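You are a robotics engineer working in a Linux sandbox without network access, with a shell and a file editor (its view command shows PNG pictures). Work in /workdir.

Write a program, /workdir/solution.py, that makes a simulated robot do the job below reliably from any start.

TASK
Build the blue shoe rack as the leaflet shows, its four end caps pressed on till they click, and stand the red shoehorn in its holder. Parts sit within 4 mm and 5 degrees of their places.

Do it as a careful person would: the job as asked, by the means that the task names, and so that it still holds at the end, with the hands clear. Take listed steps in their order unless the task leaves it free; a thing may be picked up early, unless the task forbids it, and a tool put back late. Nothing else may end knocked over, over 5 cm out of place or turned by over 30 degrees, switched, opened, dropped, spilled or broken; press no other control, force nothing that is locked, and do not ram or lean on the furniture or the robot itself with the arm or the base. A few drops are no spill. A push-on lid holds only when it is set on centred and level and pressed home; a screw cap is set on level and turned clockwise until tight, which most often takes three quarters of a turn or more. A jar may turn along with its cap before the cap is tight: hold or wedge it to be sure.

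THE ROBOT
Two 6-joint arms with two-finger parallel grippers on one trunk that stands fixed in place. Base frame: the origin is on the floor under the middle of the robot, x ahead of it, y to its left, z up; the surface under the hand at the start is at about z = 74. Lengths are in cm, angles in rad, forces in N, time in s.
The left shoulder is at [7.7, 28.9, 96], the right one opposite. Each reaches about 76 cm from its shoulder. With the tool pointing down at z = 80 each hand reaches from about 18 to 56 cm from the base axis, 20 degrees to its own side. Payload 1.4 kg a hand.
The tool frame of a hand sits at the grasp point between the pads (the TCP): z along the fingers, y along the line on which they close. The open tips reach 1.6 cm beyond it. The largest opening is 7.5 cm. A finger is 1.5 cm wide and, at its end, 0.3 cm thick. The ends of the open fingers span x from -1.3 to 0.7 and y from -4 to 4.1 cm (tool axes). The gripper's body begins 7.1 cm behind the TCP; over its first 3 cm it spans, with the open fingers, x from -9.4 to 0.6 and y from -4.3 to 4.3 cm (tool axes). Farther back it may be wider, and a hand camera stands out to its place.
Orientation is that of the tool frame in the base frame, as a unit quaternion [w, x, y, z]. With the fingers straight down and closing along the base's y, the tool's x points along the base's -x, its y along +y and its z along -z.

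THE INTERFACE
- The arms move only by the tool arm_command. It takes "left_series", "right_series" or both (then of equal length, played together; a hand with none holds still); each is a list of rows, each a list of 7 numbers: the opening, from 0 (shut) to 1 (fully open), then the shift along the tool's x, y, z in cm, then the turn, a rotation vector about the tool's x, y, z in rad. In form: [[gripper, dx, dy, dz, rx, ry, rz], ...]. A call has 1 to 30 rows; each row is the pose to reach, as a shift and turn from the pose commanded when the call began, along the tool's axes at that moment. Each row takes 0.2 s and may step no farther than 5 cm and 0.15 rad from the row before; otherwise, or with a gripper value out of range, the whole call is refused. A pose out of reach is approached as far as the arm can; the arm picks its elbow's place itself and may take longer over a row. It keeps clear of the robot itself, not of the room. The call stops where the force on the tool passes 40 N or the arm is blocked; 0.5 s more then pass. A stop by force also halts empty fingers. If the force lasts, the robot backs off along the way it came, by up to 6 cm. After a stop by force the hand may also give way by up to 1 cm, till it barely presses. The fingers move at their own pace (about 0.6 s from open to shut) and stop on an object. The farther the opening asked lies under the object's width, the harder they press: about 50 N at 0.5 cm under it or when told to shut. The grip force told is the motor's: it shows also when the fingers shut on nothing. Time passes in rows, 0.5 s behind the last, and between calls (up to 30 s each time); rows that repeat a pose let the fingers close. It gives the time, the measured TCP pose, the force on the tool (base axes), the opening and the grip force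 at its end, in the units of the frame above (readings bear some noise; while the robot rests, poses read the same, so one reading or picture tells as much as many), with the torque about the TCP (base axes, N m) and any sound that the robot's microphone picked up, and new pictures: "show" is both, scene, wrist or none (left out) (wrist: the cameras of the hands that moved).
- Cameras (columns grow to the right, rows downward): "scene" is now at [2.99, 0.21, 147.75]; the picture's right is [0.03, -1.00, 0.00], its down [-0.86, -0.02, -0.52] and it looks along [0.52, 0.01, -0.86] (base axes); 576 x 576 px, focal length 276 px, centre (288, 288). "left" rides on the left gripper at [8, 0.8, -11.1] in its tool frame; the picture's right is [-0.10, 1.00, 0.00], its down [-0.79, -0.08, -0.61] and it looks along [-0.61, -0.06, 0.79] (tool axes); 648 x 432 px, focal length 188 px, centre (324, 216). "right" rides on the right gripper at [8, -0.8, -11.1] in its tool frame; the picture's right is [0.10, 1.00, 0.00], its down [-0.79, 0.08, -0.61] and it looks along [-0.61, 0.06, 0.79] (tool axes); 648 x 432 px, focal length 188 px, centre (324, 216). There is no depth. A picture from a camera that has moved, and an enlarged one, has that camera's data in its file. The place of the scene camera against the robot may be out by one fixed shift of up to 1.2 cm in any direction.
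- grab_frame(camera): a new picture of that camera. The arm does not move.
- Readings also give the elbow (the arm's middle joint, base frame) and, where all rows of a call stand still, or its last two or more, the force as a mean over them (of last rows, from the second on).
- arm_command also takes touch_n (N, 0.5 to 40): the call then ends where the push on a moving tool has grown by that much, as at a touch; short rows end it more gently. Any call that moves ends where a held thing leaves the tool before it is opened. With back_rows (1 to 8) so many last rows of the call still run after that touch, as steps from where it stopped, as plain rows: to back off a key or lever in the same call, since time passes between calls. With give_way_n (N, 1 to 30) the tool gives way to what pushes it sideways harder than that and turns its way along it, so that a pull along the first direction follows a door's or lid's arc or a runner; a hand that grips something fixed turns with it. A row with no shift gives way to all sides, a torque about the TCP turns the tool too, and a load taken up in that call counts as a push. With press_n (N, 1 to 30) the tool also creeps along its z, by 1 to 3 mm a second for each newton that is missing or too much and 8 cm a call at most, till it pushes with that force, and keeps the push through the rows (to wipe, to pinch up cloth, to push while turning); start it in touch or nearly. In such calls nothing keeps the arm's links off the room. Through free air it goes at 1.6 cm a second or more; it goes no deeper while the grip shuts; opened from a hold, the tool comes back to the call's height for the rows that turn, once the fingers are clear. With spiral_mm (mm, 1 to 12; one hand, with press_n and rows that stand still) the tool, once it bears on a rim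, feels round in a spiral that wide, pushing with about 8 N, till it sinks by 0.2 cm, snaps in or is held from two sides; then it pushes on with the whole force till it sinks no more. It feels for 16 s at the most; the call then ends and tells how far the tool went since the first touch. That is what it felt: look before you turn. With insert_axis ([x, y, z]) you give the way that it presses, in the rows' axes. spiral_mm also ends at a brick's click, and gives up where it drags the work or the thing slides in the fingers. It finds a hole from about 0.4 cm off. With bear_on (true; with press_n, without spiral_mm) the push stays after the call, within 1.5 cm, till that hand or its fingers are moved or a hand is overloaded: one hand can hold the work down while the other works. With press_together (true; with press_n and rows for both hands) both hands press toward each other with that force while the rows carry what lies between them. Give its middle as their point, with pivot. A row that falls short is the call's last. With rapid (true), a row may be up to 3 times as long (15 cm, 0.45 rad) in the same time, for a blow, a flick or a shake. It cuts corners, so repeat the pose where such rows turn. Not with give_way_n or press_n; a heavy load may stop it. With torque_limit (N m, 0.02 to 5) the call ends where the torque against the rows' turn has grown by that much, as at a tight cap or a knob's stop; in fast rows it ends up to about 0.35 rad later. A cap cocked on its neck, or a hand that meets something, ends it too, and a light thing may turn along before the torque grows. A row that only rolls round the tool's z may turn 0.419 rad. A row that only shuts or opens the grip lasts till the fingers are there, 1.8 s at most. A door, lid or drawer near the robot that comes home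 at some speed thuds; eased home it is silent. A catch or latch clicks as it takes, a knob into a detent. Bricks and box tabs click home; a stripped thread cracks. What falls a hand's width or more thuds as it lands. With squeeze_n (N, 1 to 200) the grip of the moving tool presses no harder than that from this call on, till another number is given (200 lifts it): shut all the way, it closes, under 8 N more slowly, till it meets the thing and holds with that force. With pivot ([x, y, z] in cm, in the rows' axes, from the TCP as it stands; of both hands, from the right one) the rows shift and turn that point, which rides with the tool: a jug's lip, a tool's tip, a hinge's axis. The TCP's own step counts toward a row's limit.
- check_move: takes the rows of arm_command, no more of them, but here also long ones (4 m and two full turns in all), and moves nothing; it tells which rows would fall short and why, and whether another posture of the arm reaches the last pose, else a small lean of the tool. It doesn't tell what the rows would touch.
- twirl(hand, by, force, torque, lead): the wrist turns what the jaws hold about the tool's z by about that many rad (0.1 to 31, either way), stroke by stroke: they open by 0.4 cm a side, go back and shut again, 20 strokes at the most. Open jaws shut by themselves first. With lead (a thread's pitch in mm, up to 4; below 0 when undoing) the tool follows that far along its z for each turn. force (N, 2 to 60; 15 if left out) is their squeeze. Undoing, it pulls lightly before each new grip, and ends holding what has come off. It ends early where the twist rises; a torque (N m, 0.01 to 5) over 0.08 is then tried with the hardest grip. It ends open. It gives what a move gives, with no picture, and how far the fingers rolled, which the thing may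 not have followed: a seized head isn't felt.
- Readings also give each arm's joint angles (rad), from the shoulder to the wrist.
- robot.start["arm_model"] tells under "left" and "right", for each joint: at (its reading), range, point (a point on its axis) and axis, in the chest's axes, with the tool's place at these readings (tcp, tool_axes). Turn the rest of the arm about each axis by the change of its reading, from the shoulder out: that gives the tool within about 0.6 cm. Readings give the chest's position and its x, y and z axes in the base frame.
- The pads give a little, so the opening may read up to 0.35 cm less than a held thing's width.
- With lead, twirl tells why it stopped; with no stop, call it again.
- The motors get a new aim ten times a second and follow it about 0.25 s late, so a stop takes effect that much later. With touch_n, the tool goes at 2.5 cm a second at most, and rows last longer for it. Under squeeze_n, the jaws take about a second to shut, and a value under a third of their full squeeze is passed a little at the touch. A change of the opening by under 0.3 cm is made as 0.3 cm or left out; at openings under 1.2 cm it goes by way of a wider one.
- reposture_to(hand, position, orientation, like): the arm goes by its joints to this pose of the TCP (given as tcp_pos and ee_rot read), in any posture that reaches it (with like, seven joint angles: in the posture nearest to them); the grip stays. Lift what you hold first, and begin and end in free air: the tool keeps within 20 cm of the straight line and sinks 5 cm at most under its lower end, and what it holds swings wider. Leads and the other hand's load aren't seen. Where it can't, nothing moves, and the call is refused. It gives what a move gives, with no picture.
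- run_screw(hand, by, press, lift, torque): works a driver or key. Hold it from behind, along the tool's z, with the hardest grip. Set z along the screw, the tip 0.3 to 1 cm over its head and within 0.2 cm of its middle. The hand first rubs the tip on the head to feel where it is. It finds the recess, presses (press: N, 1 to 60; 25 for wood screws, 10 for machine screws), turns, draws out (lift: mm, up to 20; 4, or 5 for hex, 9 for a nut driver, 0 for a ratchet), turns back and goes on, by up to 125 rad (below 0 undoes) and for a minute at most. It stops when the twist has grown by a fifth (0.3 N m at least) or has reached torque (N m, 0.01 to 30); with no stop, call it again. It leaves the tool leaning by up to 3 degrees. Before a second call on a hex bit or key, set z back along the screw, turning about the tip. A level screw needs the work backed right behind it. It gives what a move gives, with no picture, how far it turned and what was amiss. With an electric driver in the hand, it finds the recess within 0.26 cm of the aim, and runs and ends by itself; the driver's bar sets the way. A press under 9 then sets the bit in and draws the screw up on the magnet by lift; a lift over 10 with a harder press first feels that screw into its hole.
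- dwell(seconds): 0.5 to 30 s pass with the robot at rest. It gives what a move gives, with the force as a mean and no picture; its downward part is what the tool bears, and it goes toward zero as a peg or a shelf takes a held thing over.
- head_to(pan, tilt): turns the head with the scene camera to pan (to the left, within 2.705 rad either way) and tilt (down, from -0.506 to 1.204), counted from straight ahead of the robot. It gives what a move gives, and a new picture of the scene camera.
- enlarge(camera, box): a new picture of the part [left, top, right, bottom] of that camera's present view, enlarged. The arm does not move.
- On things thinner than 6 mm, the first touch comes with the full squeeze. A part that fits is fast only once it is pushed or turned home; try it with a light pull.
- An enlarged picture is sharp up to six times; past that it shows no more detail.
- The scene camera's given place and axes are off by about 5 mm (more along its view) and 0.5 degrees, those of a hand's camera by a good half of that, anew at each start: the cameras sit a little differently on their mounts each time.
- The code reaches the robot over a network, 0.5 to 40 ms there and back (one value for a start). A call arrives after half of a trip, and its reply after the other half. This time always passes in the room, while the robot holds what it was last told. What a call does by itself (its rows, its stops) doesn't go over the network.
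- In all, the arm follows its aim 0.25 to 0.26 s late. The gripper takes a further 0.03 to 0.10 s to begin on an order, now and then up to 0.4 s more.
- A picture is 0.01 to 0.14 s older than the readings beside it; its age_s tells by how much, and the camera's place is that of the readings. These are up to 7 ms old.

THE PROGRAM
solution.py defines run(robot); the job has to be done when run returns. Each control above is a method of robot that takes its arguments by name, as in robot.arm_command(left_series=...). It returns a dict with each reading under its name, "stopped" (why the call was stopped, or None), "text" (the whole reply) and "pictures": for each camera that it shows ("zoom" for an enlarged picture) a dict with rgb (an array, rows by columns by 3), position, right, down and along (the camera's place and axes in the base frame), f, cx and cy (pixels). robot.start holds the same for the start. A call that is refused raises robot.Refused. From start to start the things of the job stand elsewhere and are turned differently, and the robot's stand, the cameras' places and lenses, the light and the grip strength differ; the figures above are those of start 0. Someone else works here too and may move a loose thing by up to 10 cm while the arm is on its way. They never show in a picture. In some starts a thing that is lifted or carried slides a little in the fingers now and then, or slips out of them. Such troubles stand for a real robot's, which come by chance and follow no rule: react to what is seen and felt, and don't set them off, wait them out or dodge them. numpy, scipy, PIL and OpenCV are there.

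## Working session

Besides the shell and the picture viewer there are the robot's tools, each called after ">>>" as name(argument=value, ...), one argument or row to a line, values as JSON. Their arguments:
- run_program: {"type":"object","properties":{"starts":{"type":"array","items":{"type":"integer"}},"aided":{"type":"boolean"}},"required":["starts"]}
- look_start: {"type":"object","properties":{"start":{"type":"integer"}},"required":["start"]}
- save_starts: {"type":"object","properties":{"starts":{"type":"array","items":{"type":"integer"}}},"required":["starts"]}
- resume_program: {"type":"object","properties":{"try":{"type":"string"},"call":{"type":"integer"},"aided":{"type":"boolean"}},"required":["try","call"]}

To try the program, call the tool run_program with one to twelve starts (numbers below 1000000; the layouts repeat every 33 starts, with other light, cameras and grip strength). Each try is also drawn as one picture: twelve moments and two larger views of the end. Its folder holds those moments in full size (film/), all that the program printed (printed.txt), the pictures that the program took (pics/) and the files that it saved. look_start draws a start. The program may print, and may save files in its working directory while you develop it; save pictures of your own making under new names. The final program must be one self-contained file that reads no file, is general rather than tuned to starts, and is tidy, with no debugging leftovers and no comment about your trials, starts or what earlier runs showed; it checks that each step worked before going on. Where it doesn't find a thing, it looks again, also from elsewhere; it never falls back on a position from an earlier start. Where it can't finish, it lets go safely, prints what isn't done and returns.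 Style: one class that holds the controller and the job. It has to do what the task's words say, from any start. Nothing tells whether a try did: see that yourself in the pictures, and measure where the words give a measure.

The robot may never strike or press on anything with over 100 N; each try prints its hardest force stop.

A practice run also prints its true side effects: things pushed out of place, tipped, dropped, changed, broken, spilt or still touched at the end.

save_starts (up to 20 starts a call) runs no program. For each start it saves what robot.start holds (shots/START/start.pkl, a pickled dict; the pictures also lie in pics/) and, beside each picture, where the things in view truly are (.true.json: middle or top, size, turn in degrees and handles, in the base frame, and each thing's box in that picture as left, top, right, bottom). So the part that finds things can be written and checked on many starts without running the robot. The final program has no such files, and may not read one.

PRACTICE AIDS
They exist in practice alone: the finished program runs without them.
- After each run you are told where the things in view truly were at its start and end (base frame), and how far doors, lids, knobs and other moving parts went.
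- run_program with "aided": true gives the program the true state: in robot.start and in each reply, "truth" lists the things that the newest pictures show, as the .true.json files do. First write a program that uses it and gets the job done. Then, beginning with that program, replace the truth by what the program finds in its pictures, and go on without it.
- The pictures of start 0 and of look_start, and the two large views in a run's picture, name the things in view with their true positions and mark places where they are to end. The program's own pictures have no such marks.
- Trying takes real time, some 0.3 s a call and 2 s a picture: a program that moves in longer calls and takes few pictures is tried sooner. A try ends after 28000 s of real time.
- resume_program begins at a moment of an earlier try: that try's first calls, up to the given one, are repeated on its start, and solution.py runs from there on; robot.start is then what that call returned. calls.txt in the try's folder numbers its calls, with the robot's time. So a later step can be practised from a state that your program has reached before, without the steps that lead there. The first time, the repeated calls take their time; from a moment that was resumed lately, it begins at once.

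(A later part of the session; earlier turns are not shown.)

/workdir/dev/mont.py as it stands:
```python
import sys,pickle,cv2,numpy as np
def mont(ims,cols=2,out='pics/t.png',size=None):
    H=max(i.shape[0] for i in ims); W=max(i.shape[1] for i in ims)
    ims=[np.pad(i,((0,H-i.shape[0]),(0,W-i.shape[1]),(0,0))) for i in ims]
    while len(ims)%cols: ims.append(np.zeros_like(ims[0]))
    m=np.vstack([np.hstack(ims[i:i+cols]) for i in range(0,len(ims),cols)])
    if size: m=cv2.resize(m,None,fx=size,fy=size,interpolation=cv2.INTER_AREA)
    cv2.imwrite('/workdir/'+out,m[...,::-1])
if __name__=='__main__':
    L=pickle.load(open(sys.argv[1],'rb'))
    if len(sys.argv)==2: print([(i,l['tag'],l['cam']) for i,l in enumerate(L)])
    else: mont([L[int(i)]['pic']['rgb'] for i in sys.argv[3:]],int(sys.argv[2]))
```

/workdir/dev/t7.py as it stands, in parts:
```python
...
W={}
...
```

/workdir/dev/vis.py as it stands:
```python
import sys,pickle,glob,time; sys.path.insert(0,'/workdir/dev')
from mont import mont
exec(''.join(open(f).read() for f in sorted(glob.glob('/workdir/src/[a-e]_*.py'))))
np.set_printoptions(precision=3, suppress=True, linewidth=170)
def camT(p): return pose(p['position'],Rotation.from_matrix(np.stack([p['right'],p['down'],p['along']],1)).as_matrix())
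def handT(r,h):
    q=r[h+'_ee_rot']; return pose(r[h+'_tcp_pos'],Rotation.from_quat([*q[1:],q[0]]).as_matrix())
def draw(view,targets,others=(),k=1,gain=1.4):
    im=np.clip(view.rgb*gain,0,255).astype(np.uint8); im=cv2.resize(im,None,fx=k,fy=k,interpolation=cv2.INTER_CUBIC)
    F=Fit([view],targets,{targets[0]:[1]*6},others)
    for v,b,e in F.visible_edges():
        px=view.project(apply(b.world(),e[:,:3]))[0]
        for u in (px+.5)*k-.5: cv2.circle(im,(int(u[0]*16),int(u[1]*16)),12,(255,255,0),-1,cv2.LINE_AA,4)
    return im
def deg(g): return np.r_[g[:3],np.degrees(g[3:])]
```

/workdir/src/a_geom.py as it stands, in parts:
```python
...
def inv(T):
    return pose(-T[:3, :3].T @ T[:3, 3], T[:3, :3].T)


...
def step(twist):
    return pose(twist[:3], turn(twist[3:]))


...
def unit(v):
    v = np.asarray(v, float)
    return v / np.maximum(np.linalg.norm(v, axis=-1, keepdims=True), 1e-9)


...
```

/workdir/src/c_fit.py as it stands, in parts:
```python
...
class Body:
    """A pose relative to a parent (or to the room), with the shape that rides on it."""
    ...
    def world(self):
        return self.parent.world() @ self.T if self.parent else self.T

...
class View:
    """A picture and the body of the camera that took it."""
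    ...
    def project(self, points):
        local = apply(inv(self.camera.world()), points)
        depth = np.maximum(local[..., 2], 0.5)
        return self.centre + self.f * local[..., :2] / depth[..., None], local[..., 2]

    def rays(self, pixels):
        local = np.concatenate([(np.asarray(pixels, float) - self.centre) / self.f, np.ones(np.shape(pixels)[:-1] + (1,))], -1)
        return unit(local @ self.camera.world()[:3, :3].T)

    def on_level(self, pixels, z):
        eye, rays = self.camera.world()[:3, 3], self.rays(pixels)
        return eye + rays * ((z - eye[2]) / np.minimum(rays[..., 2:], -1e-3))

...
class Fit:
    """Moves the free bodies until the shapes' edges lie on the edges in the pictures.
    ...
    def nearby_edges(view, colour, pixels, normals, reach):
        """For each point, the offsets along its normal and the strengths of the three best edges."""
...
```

View /workdir/pics/t.png

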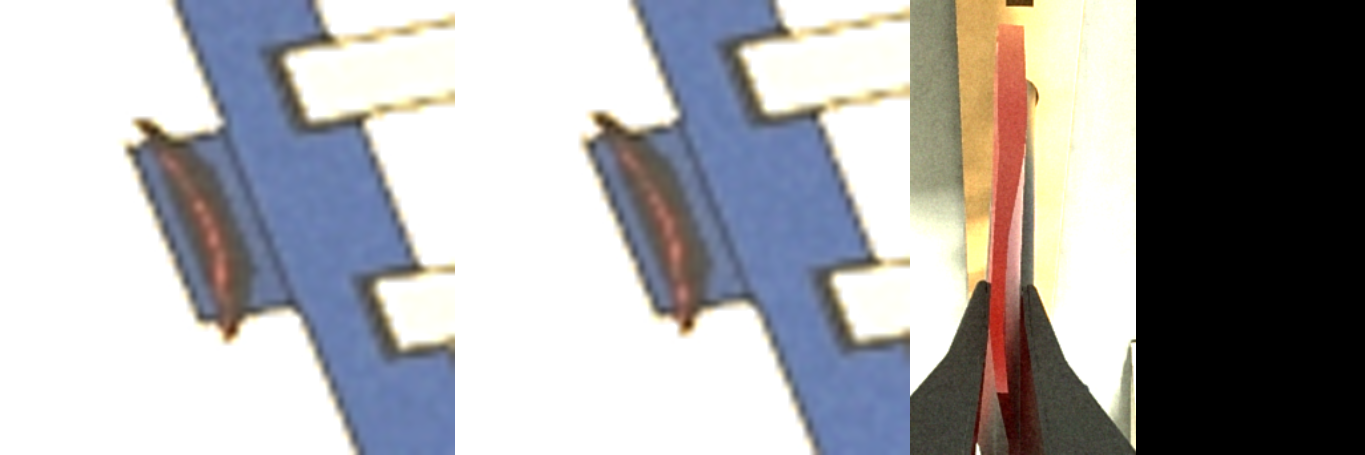

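```bash
cd /workdir; python3 - <<'E'
import sys; sys.path.insert(0,'dev')
from vis import *
ims=[]
for s,i in((0,5),(2,7),(9,5),(17,7)):
    L=pickle.load(open(f'runs/009_start{s}/log.pkl','rb')); ims.append(np.clip(L[i]['pic']['rgb']*1.6,0,255).astype(np.uint8))
    h=L[i]['cam']; M=inv(handT(L[i]['read'],h))@camT(L[i]['pic']); print(s,h,M[:3,3],M[:3,0],M[:3,2],L[i-1]['pic']['f'],L[i]['pic']['rgb'].shape,L[i]['read'][h+'_gripper_width'])
mont(ims,2)
print(L[0]['read'].keys()); print(L[0]['pic'].keys())
print(pickle.load(open('shots/0/start.pkl','rb'))['arm_model']['right']['range'])
print(open('runs/009_start0/calls.txt').read()[:600])
# platform edge
import t7
v=t7.W[3][0]; import t6
sv=t6.V[0]
print(v.camera.world()[:3,3], v.rays(np.array([[0,104.],[136,183],[137,210],[0,218]])))
print(sv.camera.world()[:3,3]); g=sv.rgb.mean(2)
for u in(200,300,400):
    r=330+np.argmin(np.diff(g[330:450,u]))+.5; print(u,r,[sv.on_level(np.array([u,r]),z)[:2] for z in(74,85,88,91)])
E
```

```text
0 left [  7.99    0.78  -11.289] [-0.097  0.995 -0.001] [-0.608 -0.058  0.792] 188.3 (432, 648, 3) 7.5
2 right [  8.029  -0.776 -11.102] [ 0.099  0.995 -0.   ] [-0.609  0.061  0.79 ] 188.3 (432, 648, 3) 7.49
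9 left [  8.006   0.776 -11.261] [-0.097  0.995 -0.001] [-0.61  -0.058  0.791] 188.3 (432, 648, 3) 7.5
17 right [  8.056  -0.789 -11.106] [0.1   0.995 0.001] [-0.611  0.06   0.789] 188.3 (432, 648, 3) 7.5
dict_keys(['stopped', 'text', 't', 'left_tcp_pos', 'left_ee_rot', 'left_contact_force', 'left_mean force', 'left_torque', 'left_gripper_width', 'left_grasp_force', 'left_joint angles', 'left_elbow', 'right_tcp_pos', 'right_ee_rot', 'right_contact_force', 'right_mean force', 'right_torque', 'right_gripper_width', 'right_grasp_force', 'right_joint angles', 'right_elbow', "right joints allow a turn about the tool's z of", 'chest position', 'chest axes', 'head pan, tilt', 'truth'])
dict_keys(['position', 'right', 'down', 'along', 'f', 'cx', 'cy', 'age_s', 'rgb'])
[[-2.58309, 3.01942], [-1.53589, 2.05949], [0.0, 0.0], [0.03491, 3.05433], [-1.53589, 1.53589], [0.03491, 3.10669], [-2.05949, 2.05949]]
1 3.4 s arm_command
2 6.3 s arm_command
3 6.3 s grab_frame
4 6.3 s enlarge
5 6.3 s enlarge
6 6.4 s enlarge
7 6.4 s grab_frame
8 6.4 s enlarge
9 6.4 s grab_frame
10 6.4 s enlarge
11 10.6 s arm_command
12 10.6 s grab_frame
13 10.6 s enlarge
14 10.6 s enlarge
15 10.6 s enlarge
16 10.6 s enlarge
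17 10.7 s enlarge
18 10.7 s enlarge

[0.9387144992526159, 0.890282131661442, 0.9778761061946902]
[0.9226869455006337, 0.94136460554371, 0.91701244813278, 0.9044444444444445, 0.9100877192982456, 0.9106753812636166, 0.9044444444444445]
[0.9414414414414415, 0.8934169278996865, 0.9732142857142857]
[0.9414414414414415, 0.9040697674418605, 0.9598214285714286, 0.24879227053140096, 0.3621495327102804, 0.884020618556701, 0.54]
[0.9151515151515152, 0.5526315789473685, 0.9015151515151515]
[0.41  0.558 1.291 0.241 0.086 0.088]
[0.9132075471698113, 0.8121951219512196, 0.9558011049723757]
[0.9607843137254902, 0.8137931034482758, 0.984472049689441]
[0.9286300246103364, 0.8354430379746836, 0.8846153846153846]
[0.9178228388473852, 0.8934426229508197, 0.375]
[34.29   6.385 93.185] [[-0.535 -0.743 -0.403]
 [-0.333 -0.91  -0.249]
 [-0.337 -0.929 -0.15 ]
 [-0.572 -0.812 -0.118]]
[  2.666  -0.339 145.949]
200 422.5 [array([28.278,  1.51 ]), array([24.362,  1.228]), array([23.294,  1.15 ]), array([22.226,  1.073])]
300 412.5 [array([29.026, -5.132]), array([24.996, -4.399]), array([23.897, -4.199]), array([22.798, -3.999])]
400 432.5 [array([ 27.684, -11.697]), array([23.859, -9.961]), array([22.816, -9.487]), array([21.772, -9.013])]
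```

View /workdir/pics/t.png

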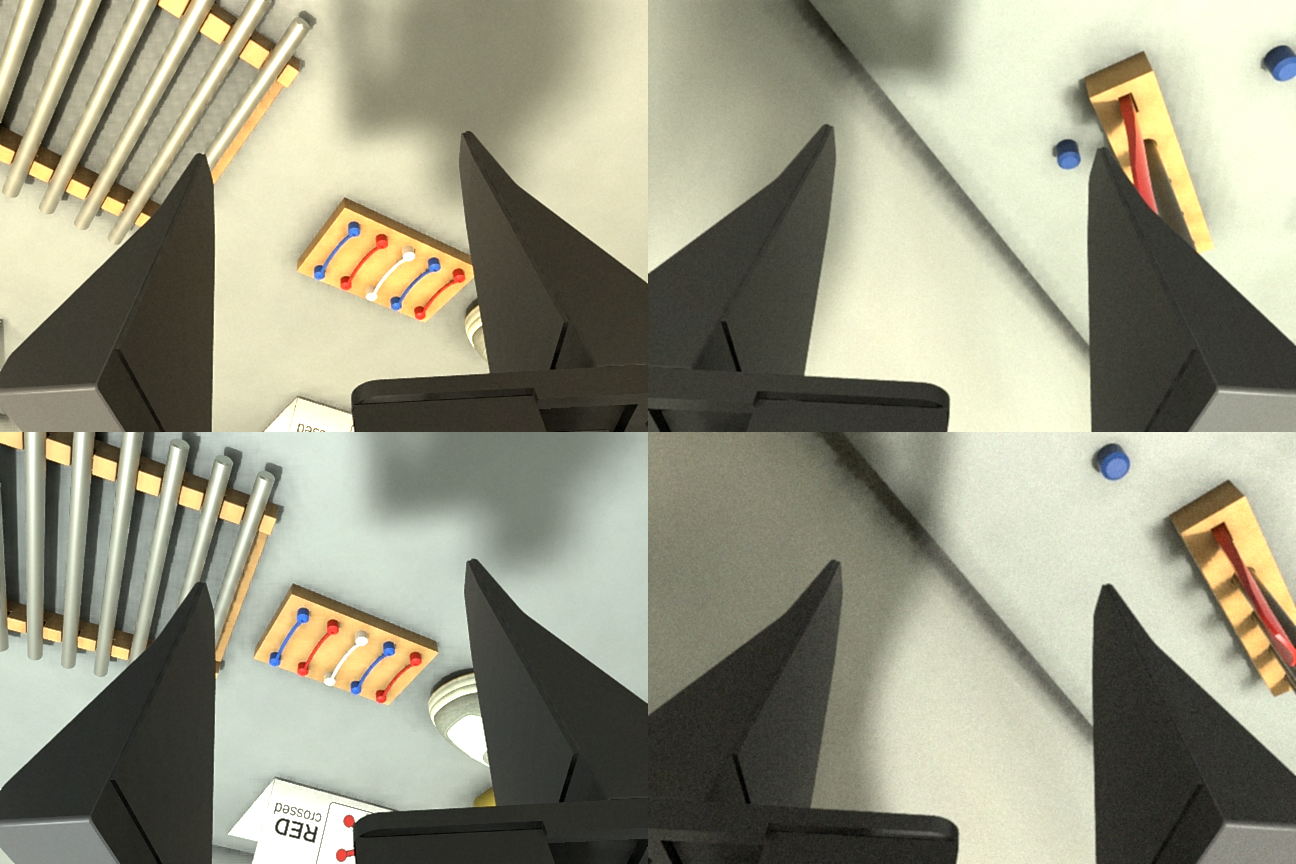

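```bash
cd /workdir && python3 - <<'E'
import sys; sys.path.insert(0,'dev')
from vis import *
for s in(0,5,9):
    st=pickle.load(open(f'shots/{s}/start.pkl','rb'))
    print(s,[ (inv(handT(st,h))@camT(st['pictures'][h]))[:3,3] for h in('left','right')])
L=pickle.load(open('runs/007_start1/log.pkl','rb'))
for l in [l for l in L if l['cam']!='scene'][::4]:
    h=l['cam']; M=inv(handT(l['read'],h))@camT(l['pic']); print(l['tag'],h,M[:3,3],M[:3,2],l['read'][h+'_gripper_width'],l['pic']['age_s'])
for s in(0,2,4,6,7,8):
    L=pickle.load(open(f'runs/009_start{s}/log.pkl','rb'))
    print(s,[(inv(handT(L[i]['read'],L[i]['cam']))@camT(L[i]['pic']))[:3,3] for i in(4,5,6)])
print(L[0]['read']['text'])
import t7,t6
v=t7.W[3][0]; sv=t6.V[0]; e=v.camera.world()[:3,3]; r=v.rays(np.array([[0,104.],[136,183],[137,210],[0,218]]))
for x in(14,15,16,17,18): print(x,[(e+k*(x-e[0])/k[0])[1:] for k in r])
p=pickle.load(open('runs/009_start2/log.pkl','rb'))[0]['pic']; v=View(p,Body(camT(p)))
for z in(88,89,90): print(z,v.on_level(np.array([[200,343.],[400,320],[452,405]]),z)[:,:2].ravel())
E
```

```text
0 [array([  7.994,   0.816, -11.27 ]), array([  8.055,  -0.776, -11.103])]
5 [array([  8.007,   0.767, -11.267]), array([  8.074,  -0.745, -11.106])]
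9 [array([  7.992,   0.756, -11.259]), array([  8.054,  -0.78 , -11.11 ])]
cal left [  8.      0.742 -11.29 ] [-0.609 -0.058  0.791] 7.51 0.048
cal left [  8.021   0.755 -11.284] [-0.61  -0.059  0.79 ] 7.51 0.048
cal left [  8.009   0.779 -11.278] [-0.608 -0.06   0.792] 7.51 0.02
cal left [  7.996   0.782 -11.273] [-0.608 -0.061  0.791] 7.51 0.044
cal left [  7.996   0.787 -11.273] [-0.61  -0.059  0.79 ] 7.51 0.018
cal left [  8.014   0.8   -11.301] [-0.608 -0.059  0.792] 7.51 0.045
cal right [  8.056  -0.774 -11.112] [-0.61   0.062  0.79 ] 7.51 0.029
cal right [  8.066  -0.803 -11.103] [-0.608  0.06   0.792] 7.51 0.029
cal right [  8.065  -0.805 -11.13 ] [-0.608  0.06   0.791] 7.51 0.026
cal right [  8.047  -0.791 -11.109] [-0.608  0.06   0.791] 7.51 0.018
cal right [  8.01   -0.771 -11.125] [-0.607  0.06   0.792] 7.51 0.021
fingers right [  8.042  -0.787 -11.132] [-0.608  0.061  0.792] 0.0 0.042
0 [array([  7.99 ,   0.78 , -11.289]), array([  7.99 ,   0.78 , -11.289]), array([  8.036,  -0.774, -11.116])]
2 [array([  7.983,   0.789, -11.261]), array([  7.983,   0.789, -11.261]), array([  8.023,  -0.784, -11.101])]
4 [array([  8.002,   0.769, -11.302]), array([  8.002,   0.769, -11.302]), array([  8.045,  -0.697, -11.125])]
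6 [array([  8.   ,   0.805, -11.237]), array([  8.   ,   0.805, -11.237]), array([  8.063,  -0.73 , -11.1  ])]
7 [array([  8.049,   0.813, -11.268]), array([  8.049,   0.813, -11.268]), array([  8.037,  -0.801, -11.114])]
8 [array([  8.003,   0.803, -11.302]), array([  8.003,   0.803, -11.302]), array([  8.061,  -0.686, -11.105])]
t: 5.9
left_tcp_pos: [24.98, 44.94, 99.8]
left_ee_rot: [0.045, -0.299, 0.953, 0.016]
left_contact_force: [-0.6, 0.4, 0.6]
left_torque: [0.0, -0.03, -0.05]
left_gripper_width: 7.51
left_grasp_force: 0.0
left_joint angles: [-0.658, -0.037, 0.0, 1.777, 1.306, 1.569, -0.051]
left_elbow: [6.8, 30.6, 122.39]
right_tcp_pos: [30.48, -36.98, 100.38]
right_ee_rot: [0.062, 0.188, 0.977, 0.074]
right_contact_force: [3.0, 15.6, -1.8]
right_torque: [-0.33, -0.01, 0.26]
right_gripper_width: 7.45
right_grasp_force: 0.1
right_joint angles: [-0.387, 0.012, 0.0, 1.717, 1.318, 1.401, 0.0]
right_elbow: [8.11, -30.89, 122.4]
right joints allow a turn about the tool's z of: [2.094, -2.094]
the right forearm leant on something, up to 44 N
chest position: [0.01, 0.05, 96.0]
chest axes: [[1.0, -0.0003, -0.0002], [0.0003, 1.0, -0.0007], [0.0002, 0.0007, 1.0]]
head pan, tilt: [0.192, 0.997]
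hardest press of base, trunk or arm so far: 39 N
stops so far: 1
stopped in row 13 (right hand): the arm was blocked (hand on something outside); the commanded pose is now the measured one
[0.9387144992526159, 0.890282131661442, 0.9778761061946902]
[0.9226869455006337, 0.94136460554371, 0.91701244813278, 0.9044444444444445, 0.9100877192982456, 0.9106753812636166, 0.9044444444444445]
[0.9414414414414415, 0.8934169278996865, 0.9732142857142857]
[0.9414414414414415, 0.9040697674418605, 0.9598214285714286, 0.24879227053140096, 0.3621495327102804, 0.884020618556701, 0.54]
[0.9151515151515152, 0.5526315789473685, 0.9015151515151515]
[0.41  0.558 1.291 0.241 0.086 0.088]
[0.9132075471698113, 0.8121951219512196, 0.9558011049723757]
[0.9607843137254902, 0.8137931034482758, 0.984472049689441]
[0.9286300246103364, 0.8354430379746836, 0.8846153846153846]
[0.9178228388473852, 0.8934426229508197, 0.375]
14 [array([-21.817,  77.889]), array([-49.045,  78.038]), array([-49.493,  84.186]), array([-22.442,  88.98 ])]
15 [array([-20.428,  78.643]), array([-46.313,  78.784]), array([-46.739,  84.629]), array([-21.021,  89.188])]
16 [array([-19.038,  79.396]), array([-43.582,  79.531]), array([-43.985,  85.073]), array([-19.6  ,  89.395])]
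17 [array([-17.648,  80.15 ]), array([-40.85 ,  80.277]), array([-41.231,  85.516]), array([-18.18 ,  89.602])]
18 [array([-16.258,  80.904]), array([-38.118,  81.024]), array([-38.478,  85.96 ]), array([-16.759,  89.809])]
88 [ 13.228  20.274  14.688 -30.808  -5.571 -37.156]
89 [ 13.032  19.919  14.467 -30.293  -5.447 -36.533]
90 [ 12.837  19.565  14.247 -29.778  -5.322 -35.91 ]
```

```bash
cd /workdir && cat > dev/t10.py <<'E'
from vis import *
from scipy.optimize import least_squares
D=[]
for s in [0,2,4,6,7,8,9,10,12,15,16,17]:
    L=pickle.load(open(f'runs/009_start{s}/log.pkl','rb'))
    for i in(5,7):
        h=L[i]['cam']; M=inv(handT(L[i]['read'],h))@camT(L[i]['pic']); D.append((s,h,M,View(L[i]['pic'],Body(M.copy())),L[i]['read'][h+'_gripper_width']))
def curves(p,side,w):
    tip,t0,x1,t1,x2,t2,x3,t3,b0,b1,b2,b3=p
    outer=[(.65,t0,tip),(x1,t1,.6),(x2,t2,-.6),(x3,t3,-3.)]; inner=[(.65,t0,tip),(.65,0,tip),(b0,0,tip),(b1,0,.6),(b2,0,-.6),(b3,0,-2.5)]
    out=[]
    for c in(outer,inner):
        for a,b in zip(c,c[1:]):
            if a[1]==0 and b[2]==a[2]==tip and False: continue
            a,b=np.array(a),np.array(b); n=3 if a[2]==b[2] else 8
            P=a+np.outer((np.arange(n)+.5)/n,b-a); P[:,1]=side*(P[:,1]+w/2); d=(b-a)*[1,side,1]; out.append(np.c_[P,np.tile(d,(n,1))])
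    return np.vstack(out)
def pix(p,m,d):
    s,h,M,v,w=d; v.camera.T=M@step(m); E=np.vstack([curves(p,sd,w) for sd in(-1,1)])
    a=v.project(E[:,:3])[0]; t=unit(v.project(E[:,:3]+.01*E[:,3:])[0]-a); return a,t[:,::-1]*[-1,1]
p=np.array([1.6,.25,.65,.5,.65,.85,.65,2.,-.6,-1.6,-2.8,-5.5]); p0=p.copy(); ms=np.zeros((len(D),6))
for it,reach in enumerate((16,10,6,4,3)):
    obs=[]
    for d,m in zip(D,ms):
        a,n=pix(p,m,d); w,st=Fit.nearby_edges(d[3],'grey',a,n,reach); obs.append((a+n*w[:,:1],n,st[:,0]>.1))
    def res(x):
        pp=x[:12]; mm=x[12:].reshape(-1,6); r=[(pp-p0)/2,(mm/[.25,.25,.25,.005,.005,.005]).ravel()]
        for d,m,(o,n,ok) in zip(D,mm,obs):
            e=((pix(pp,m,d)[0]-o)*n).sum(1)*ok; sc=reach/4; r.append(np.sign(e)*np.sqrt(np.log1p((e/sc)**2))*sc/1.)
        return np.concatenate(r)
    from scipy.sparse import lil_matrix
    n=len(obs[0][0]); S=lil_matrix((12+6*len(D)+n*len(D),12+6*len(D)))
    for k in range(12+6*len(D)): S[k,k]=1
    for k in range(len(D)): r0=12+6*len(D)+n*k; S[r0:r0+n,:12]=1; S[r0:r0+n,12+6*k:18+6*k]=1
    R=least_squares(res,np.r_[p,ms.ravel()],jac_sparsity=S,max_nfev=12,x_scale=np.r_[[.1]*12,[.1,.1,.1,.005,.005,.005]*len(D)]); p=R.x[:12]; ms=R.x[12:].reshape(-1,6); print(p,np.median(np.abs(R.fun[12+6*len(D):])))
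for h in('left','right'):
    k=[d[1]==h for d in D]; print(h,deg(ms[k].mean(0)),deg(ms[k].std(0)))
ims=[]
for k in(0,3):
    im=np.clip(D[k][3].rgb*1.6,0,255).astype(np.uint8)
    for u in pix(p,ms[k],D[k])[0]: cv2.circle(im,(int(u[0]*16),int(u[1]*16)),20,(255,0,0),-1,cv2.LINE_AA,4)
    ims.append(im[100:])
mont(ims,2)
E
time python3 dev/t10.py
```

```text
[ 1.956  0.286  0.939  0.315  0.785  0.665  1.481  0.744 -0.421 -1.729 -2.509 -3.199] 0.34175953776093776
[ 1.947  0.279  0.851  0.363  0.711  0.67   1.202  1.03  -0.438 -1.649 -2.431 -3.577] 0.19110478014575136
[ 1.946  0.278  0.81   0.391  0.66   0.713  1.063  1.209 -0.434 -1.654 -2.419 -3.623] 0.15835319642811507
[ 1.931  0.278  0.794  0.401  0.632  0.734  1.013  1.272 -0.43  -1.641 -2.41  -3.614] 0.15067971457293097
[ 1.898  0.277  0.784  0.403  0.611  0.745  0.987  1.289 -0.429 -1.617 -2.39  -3.599] 0.14209458469146335
left [-0.11  -0.368  0.164  0.074 -0.014  0.082] [0.137 0.099 0.218 0.081 0.098 0.154]
right [-0.083 -0.204  0.372  0.12  -0.124 -0.155] [0.17  0.158 0.282 0.114 0.138 0.2  ]
real	0m8.038s
user	0m8.004s
sys	0m0.181s
```

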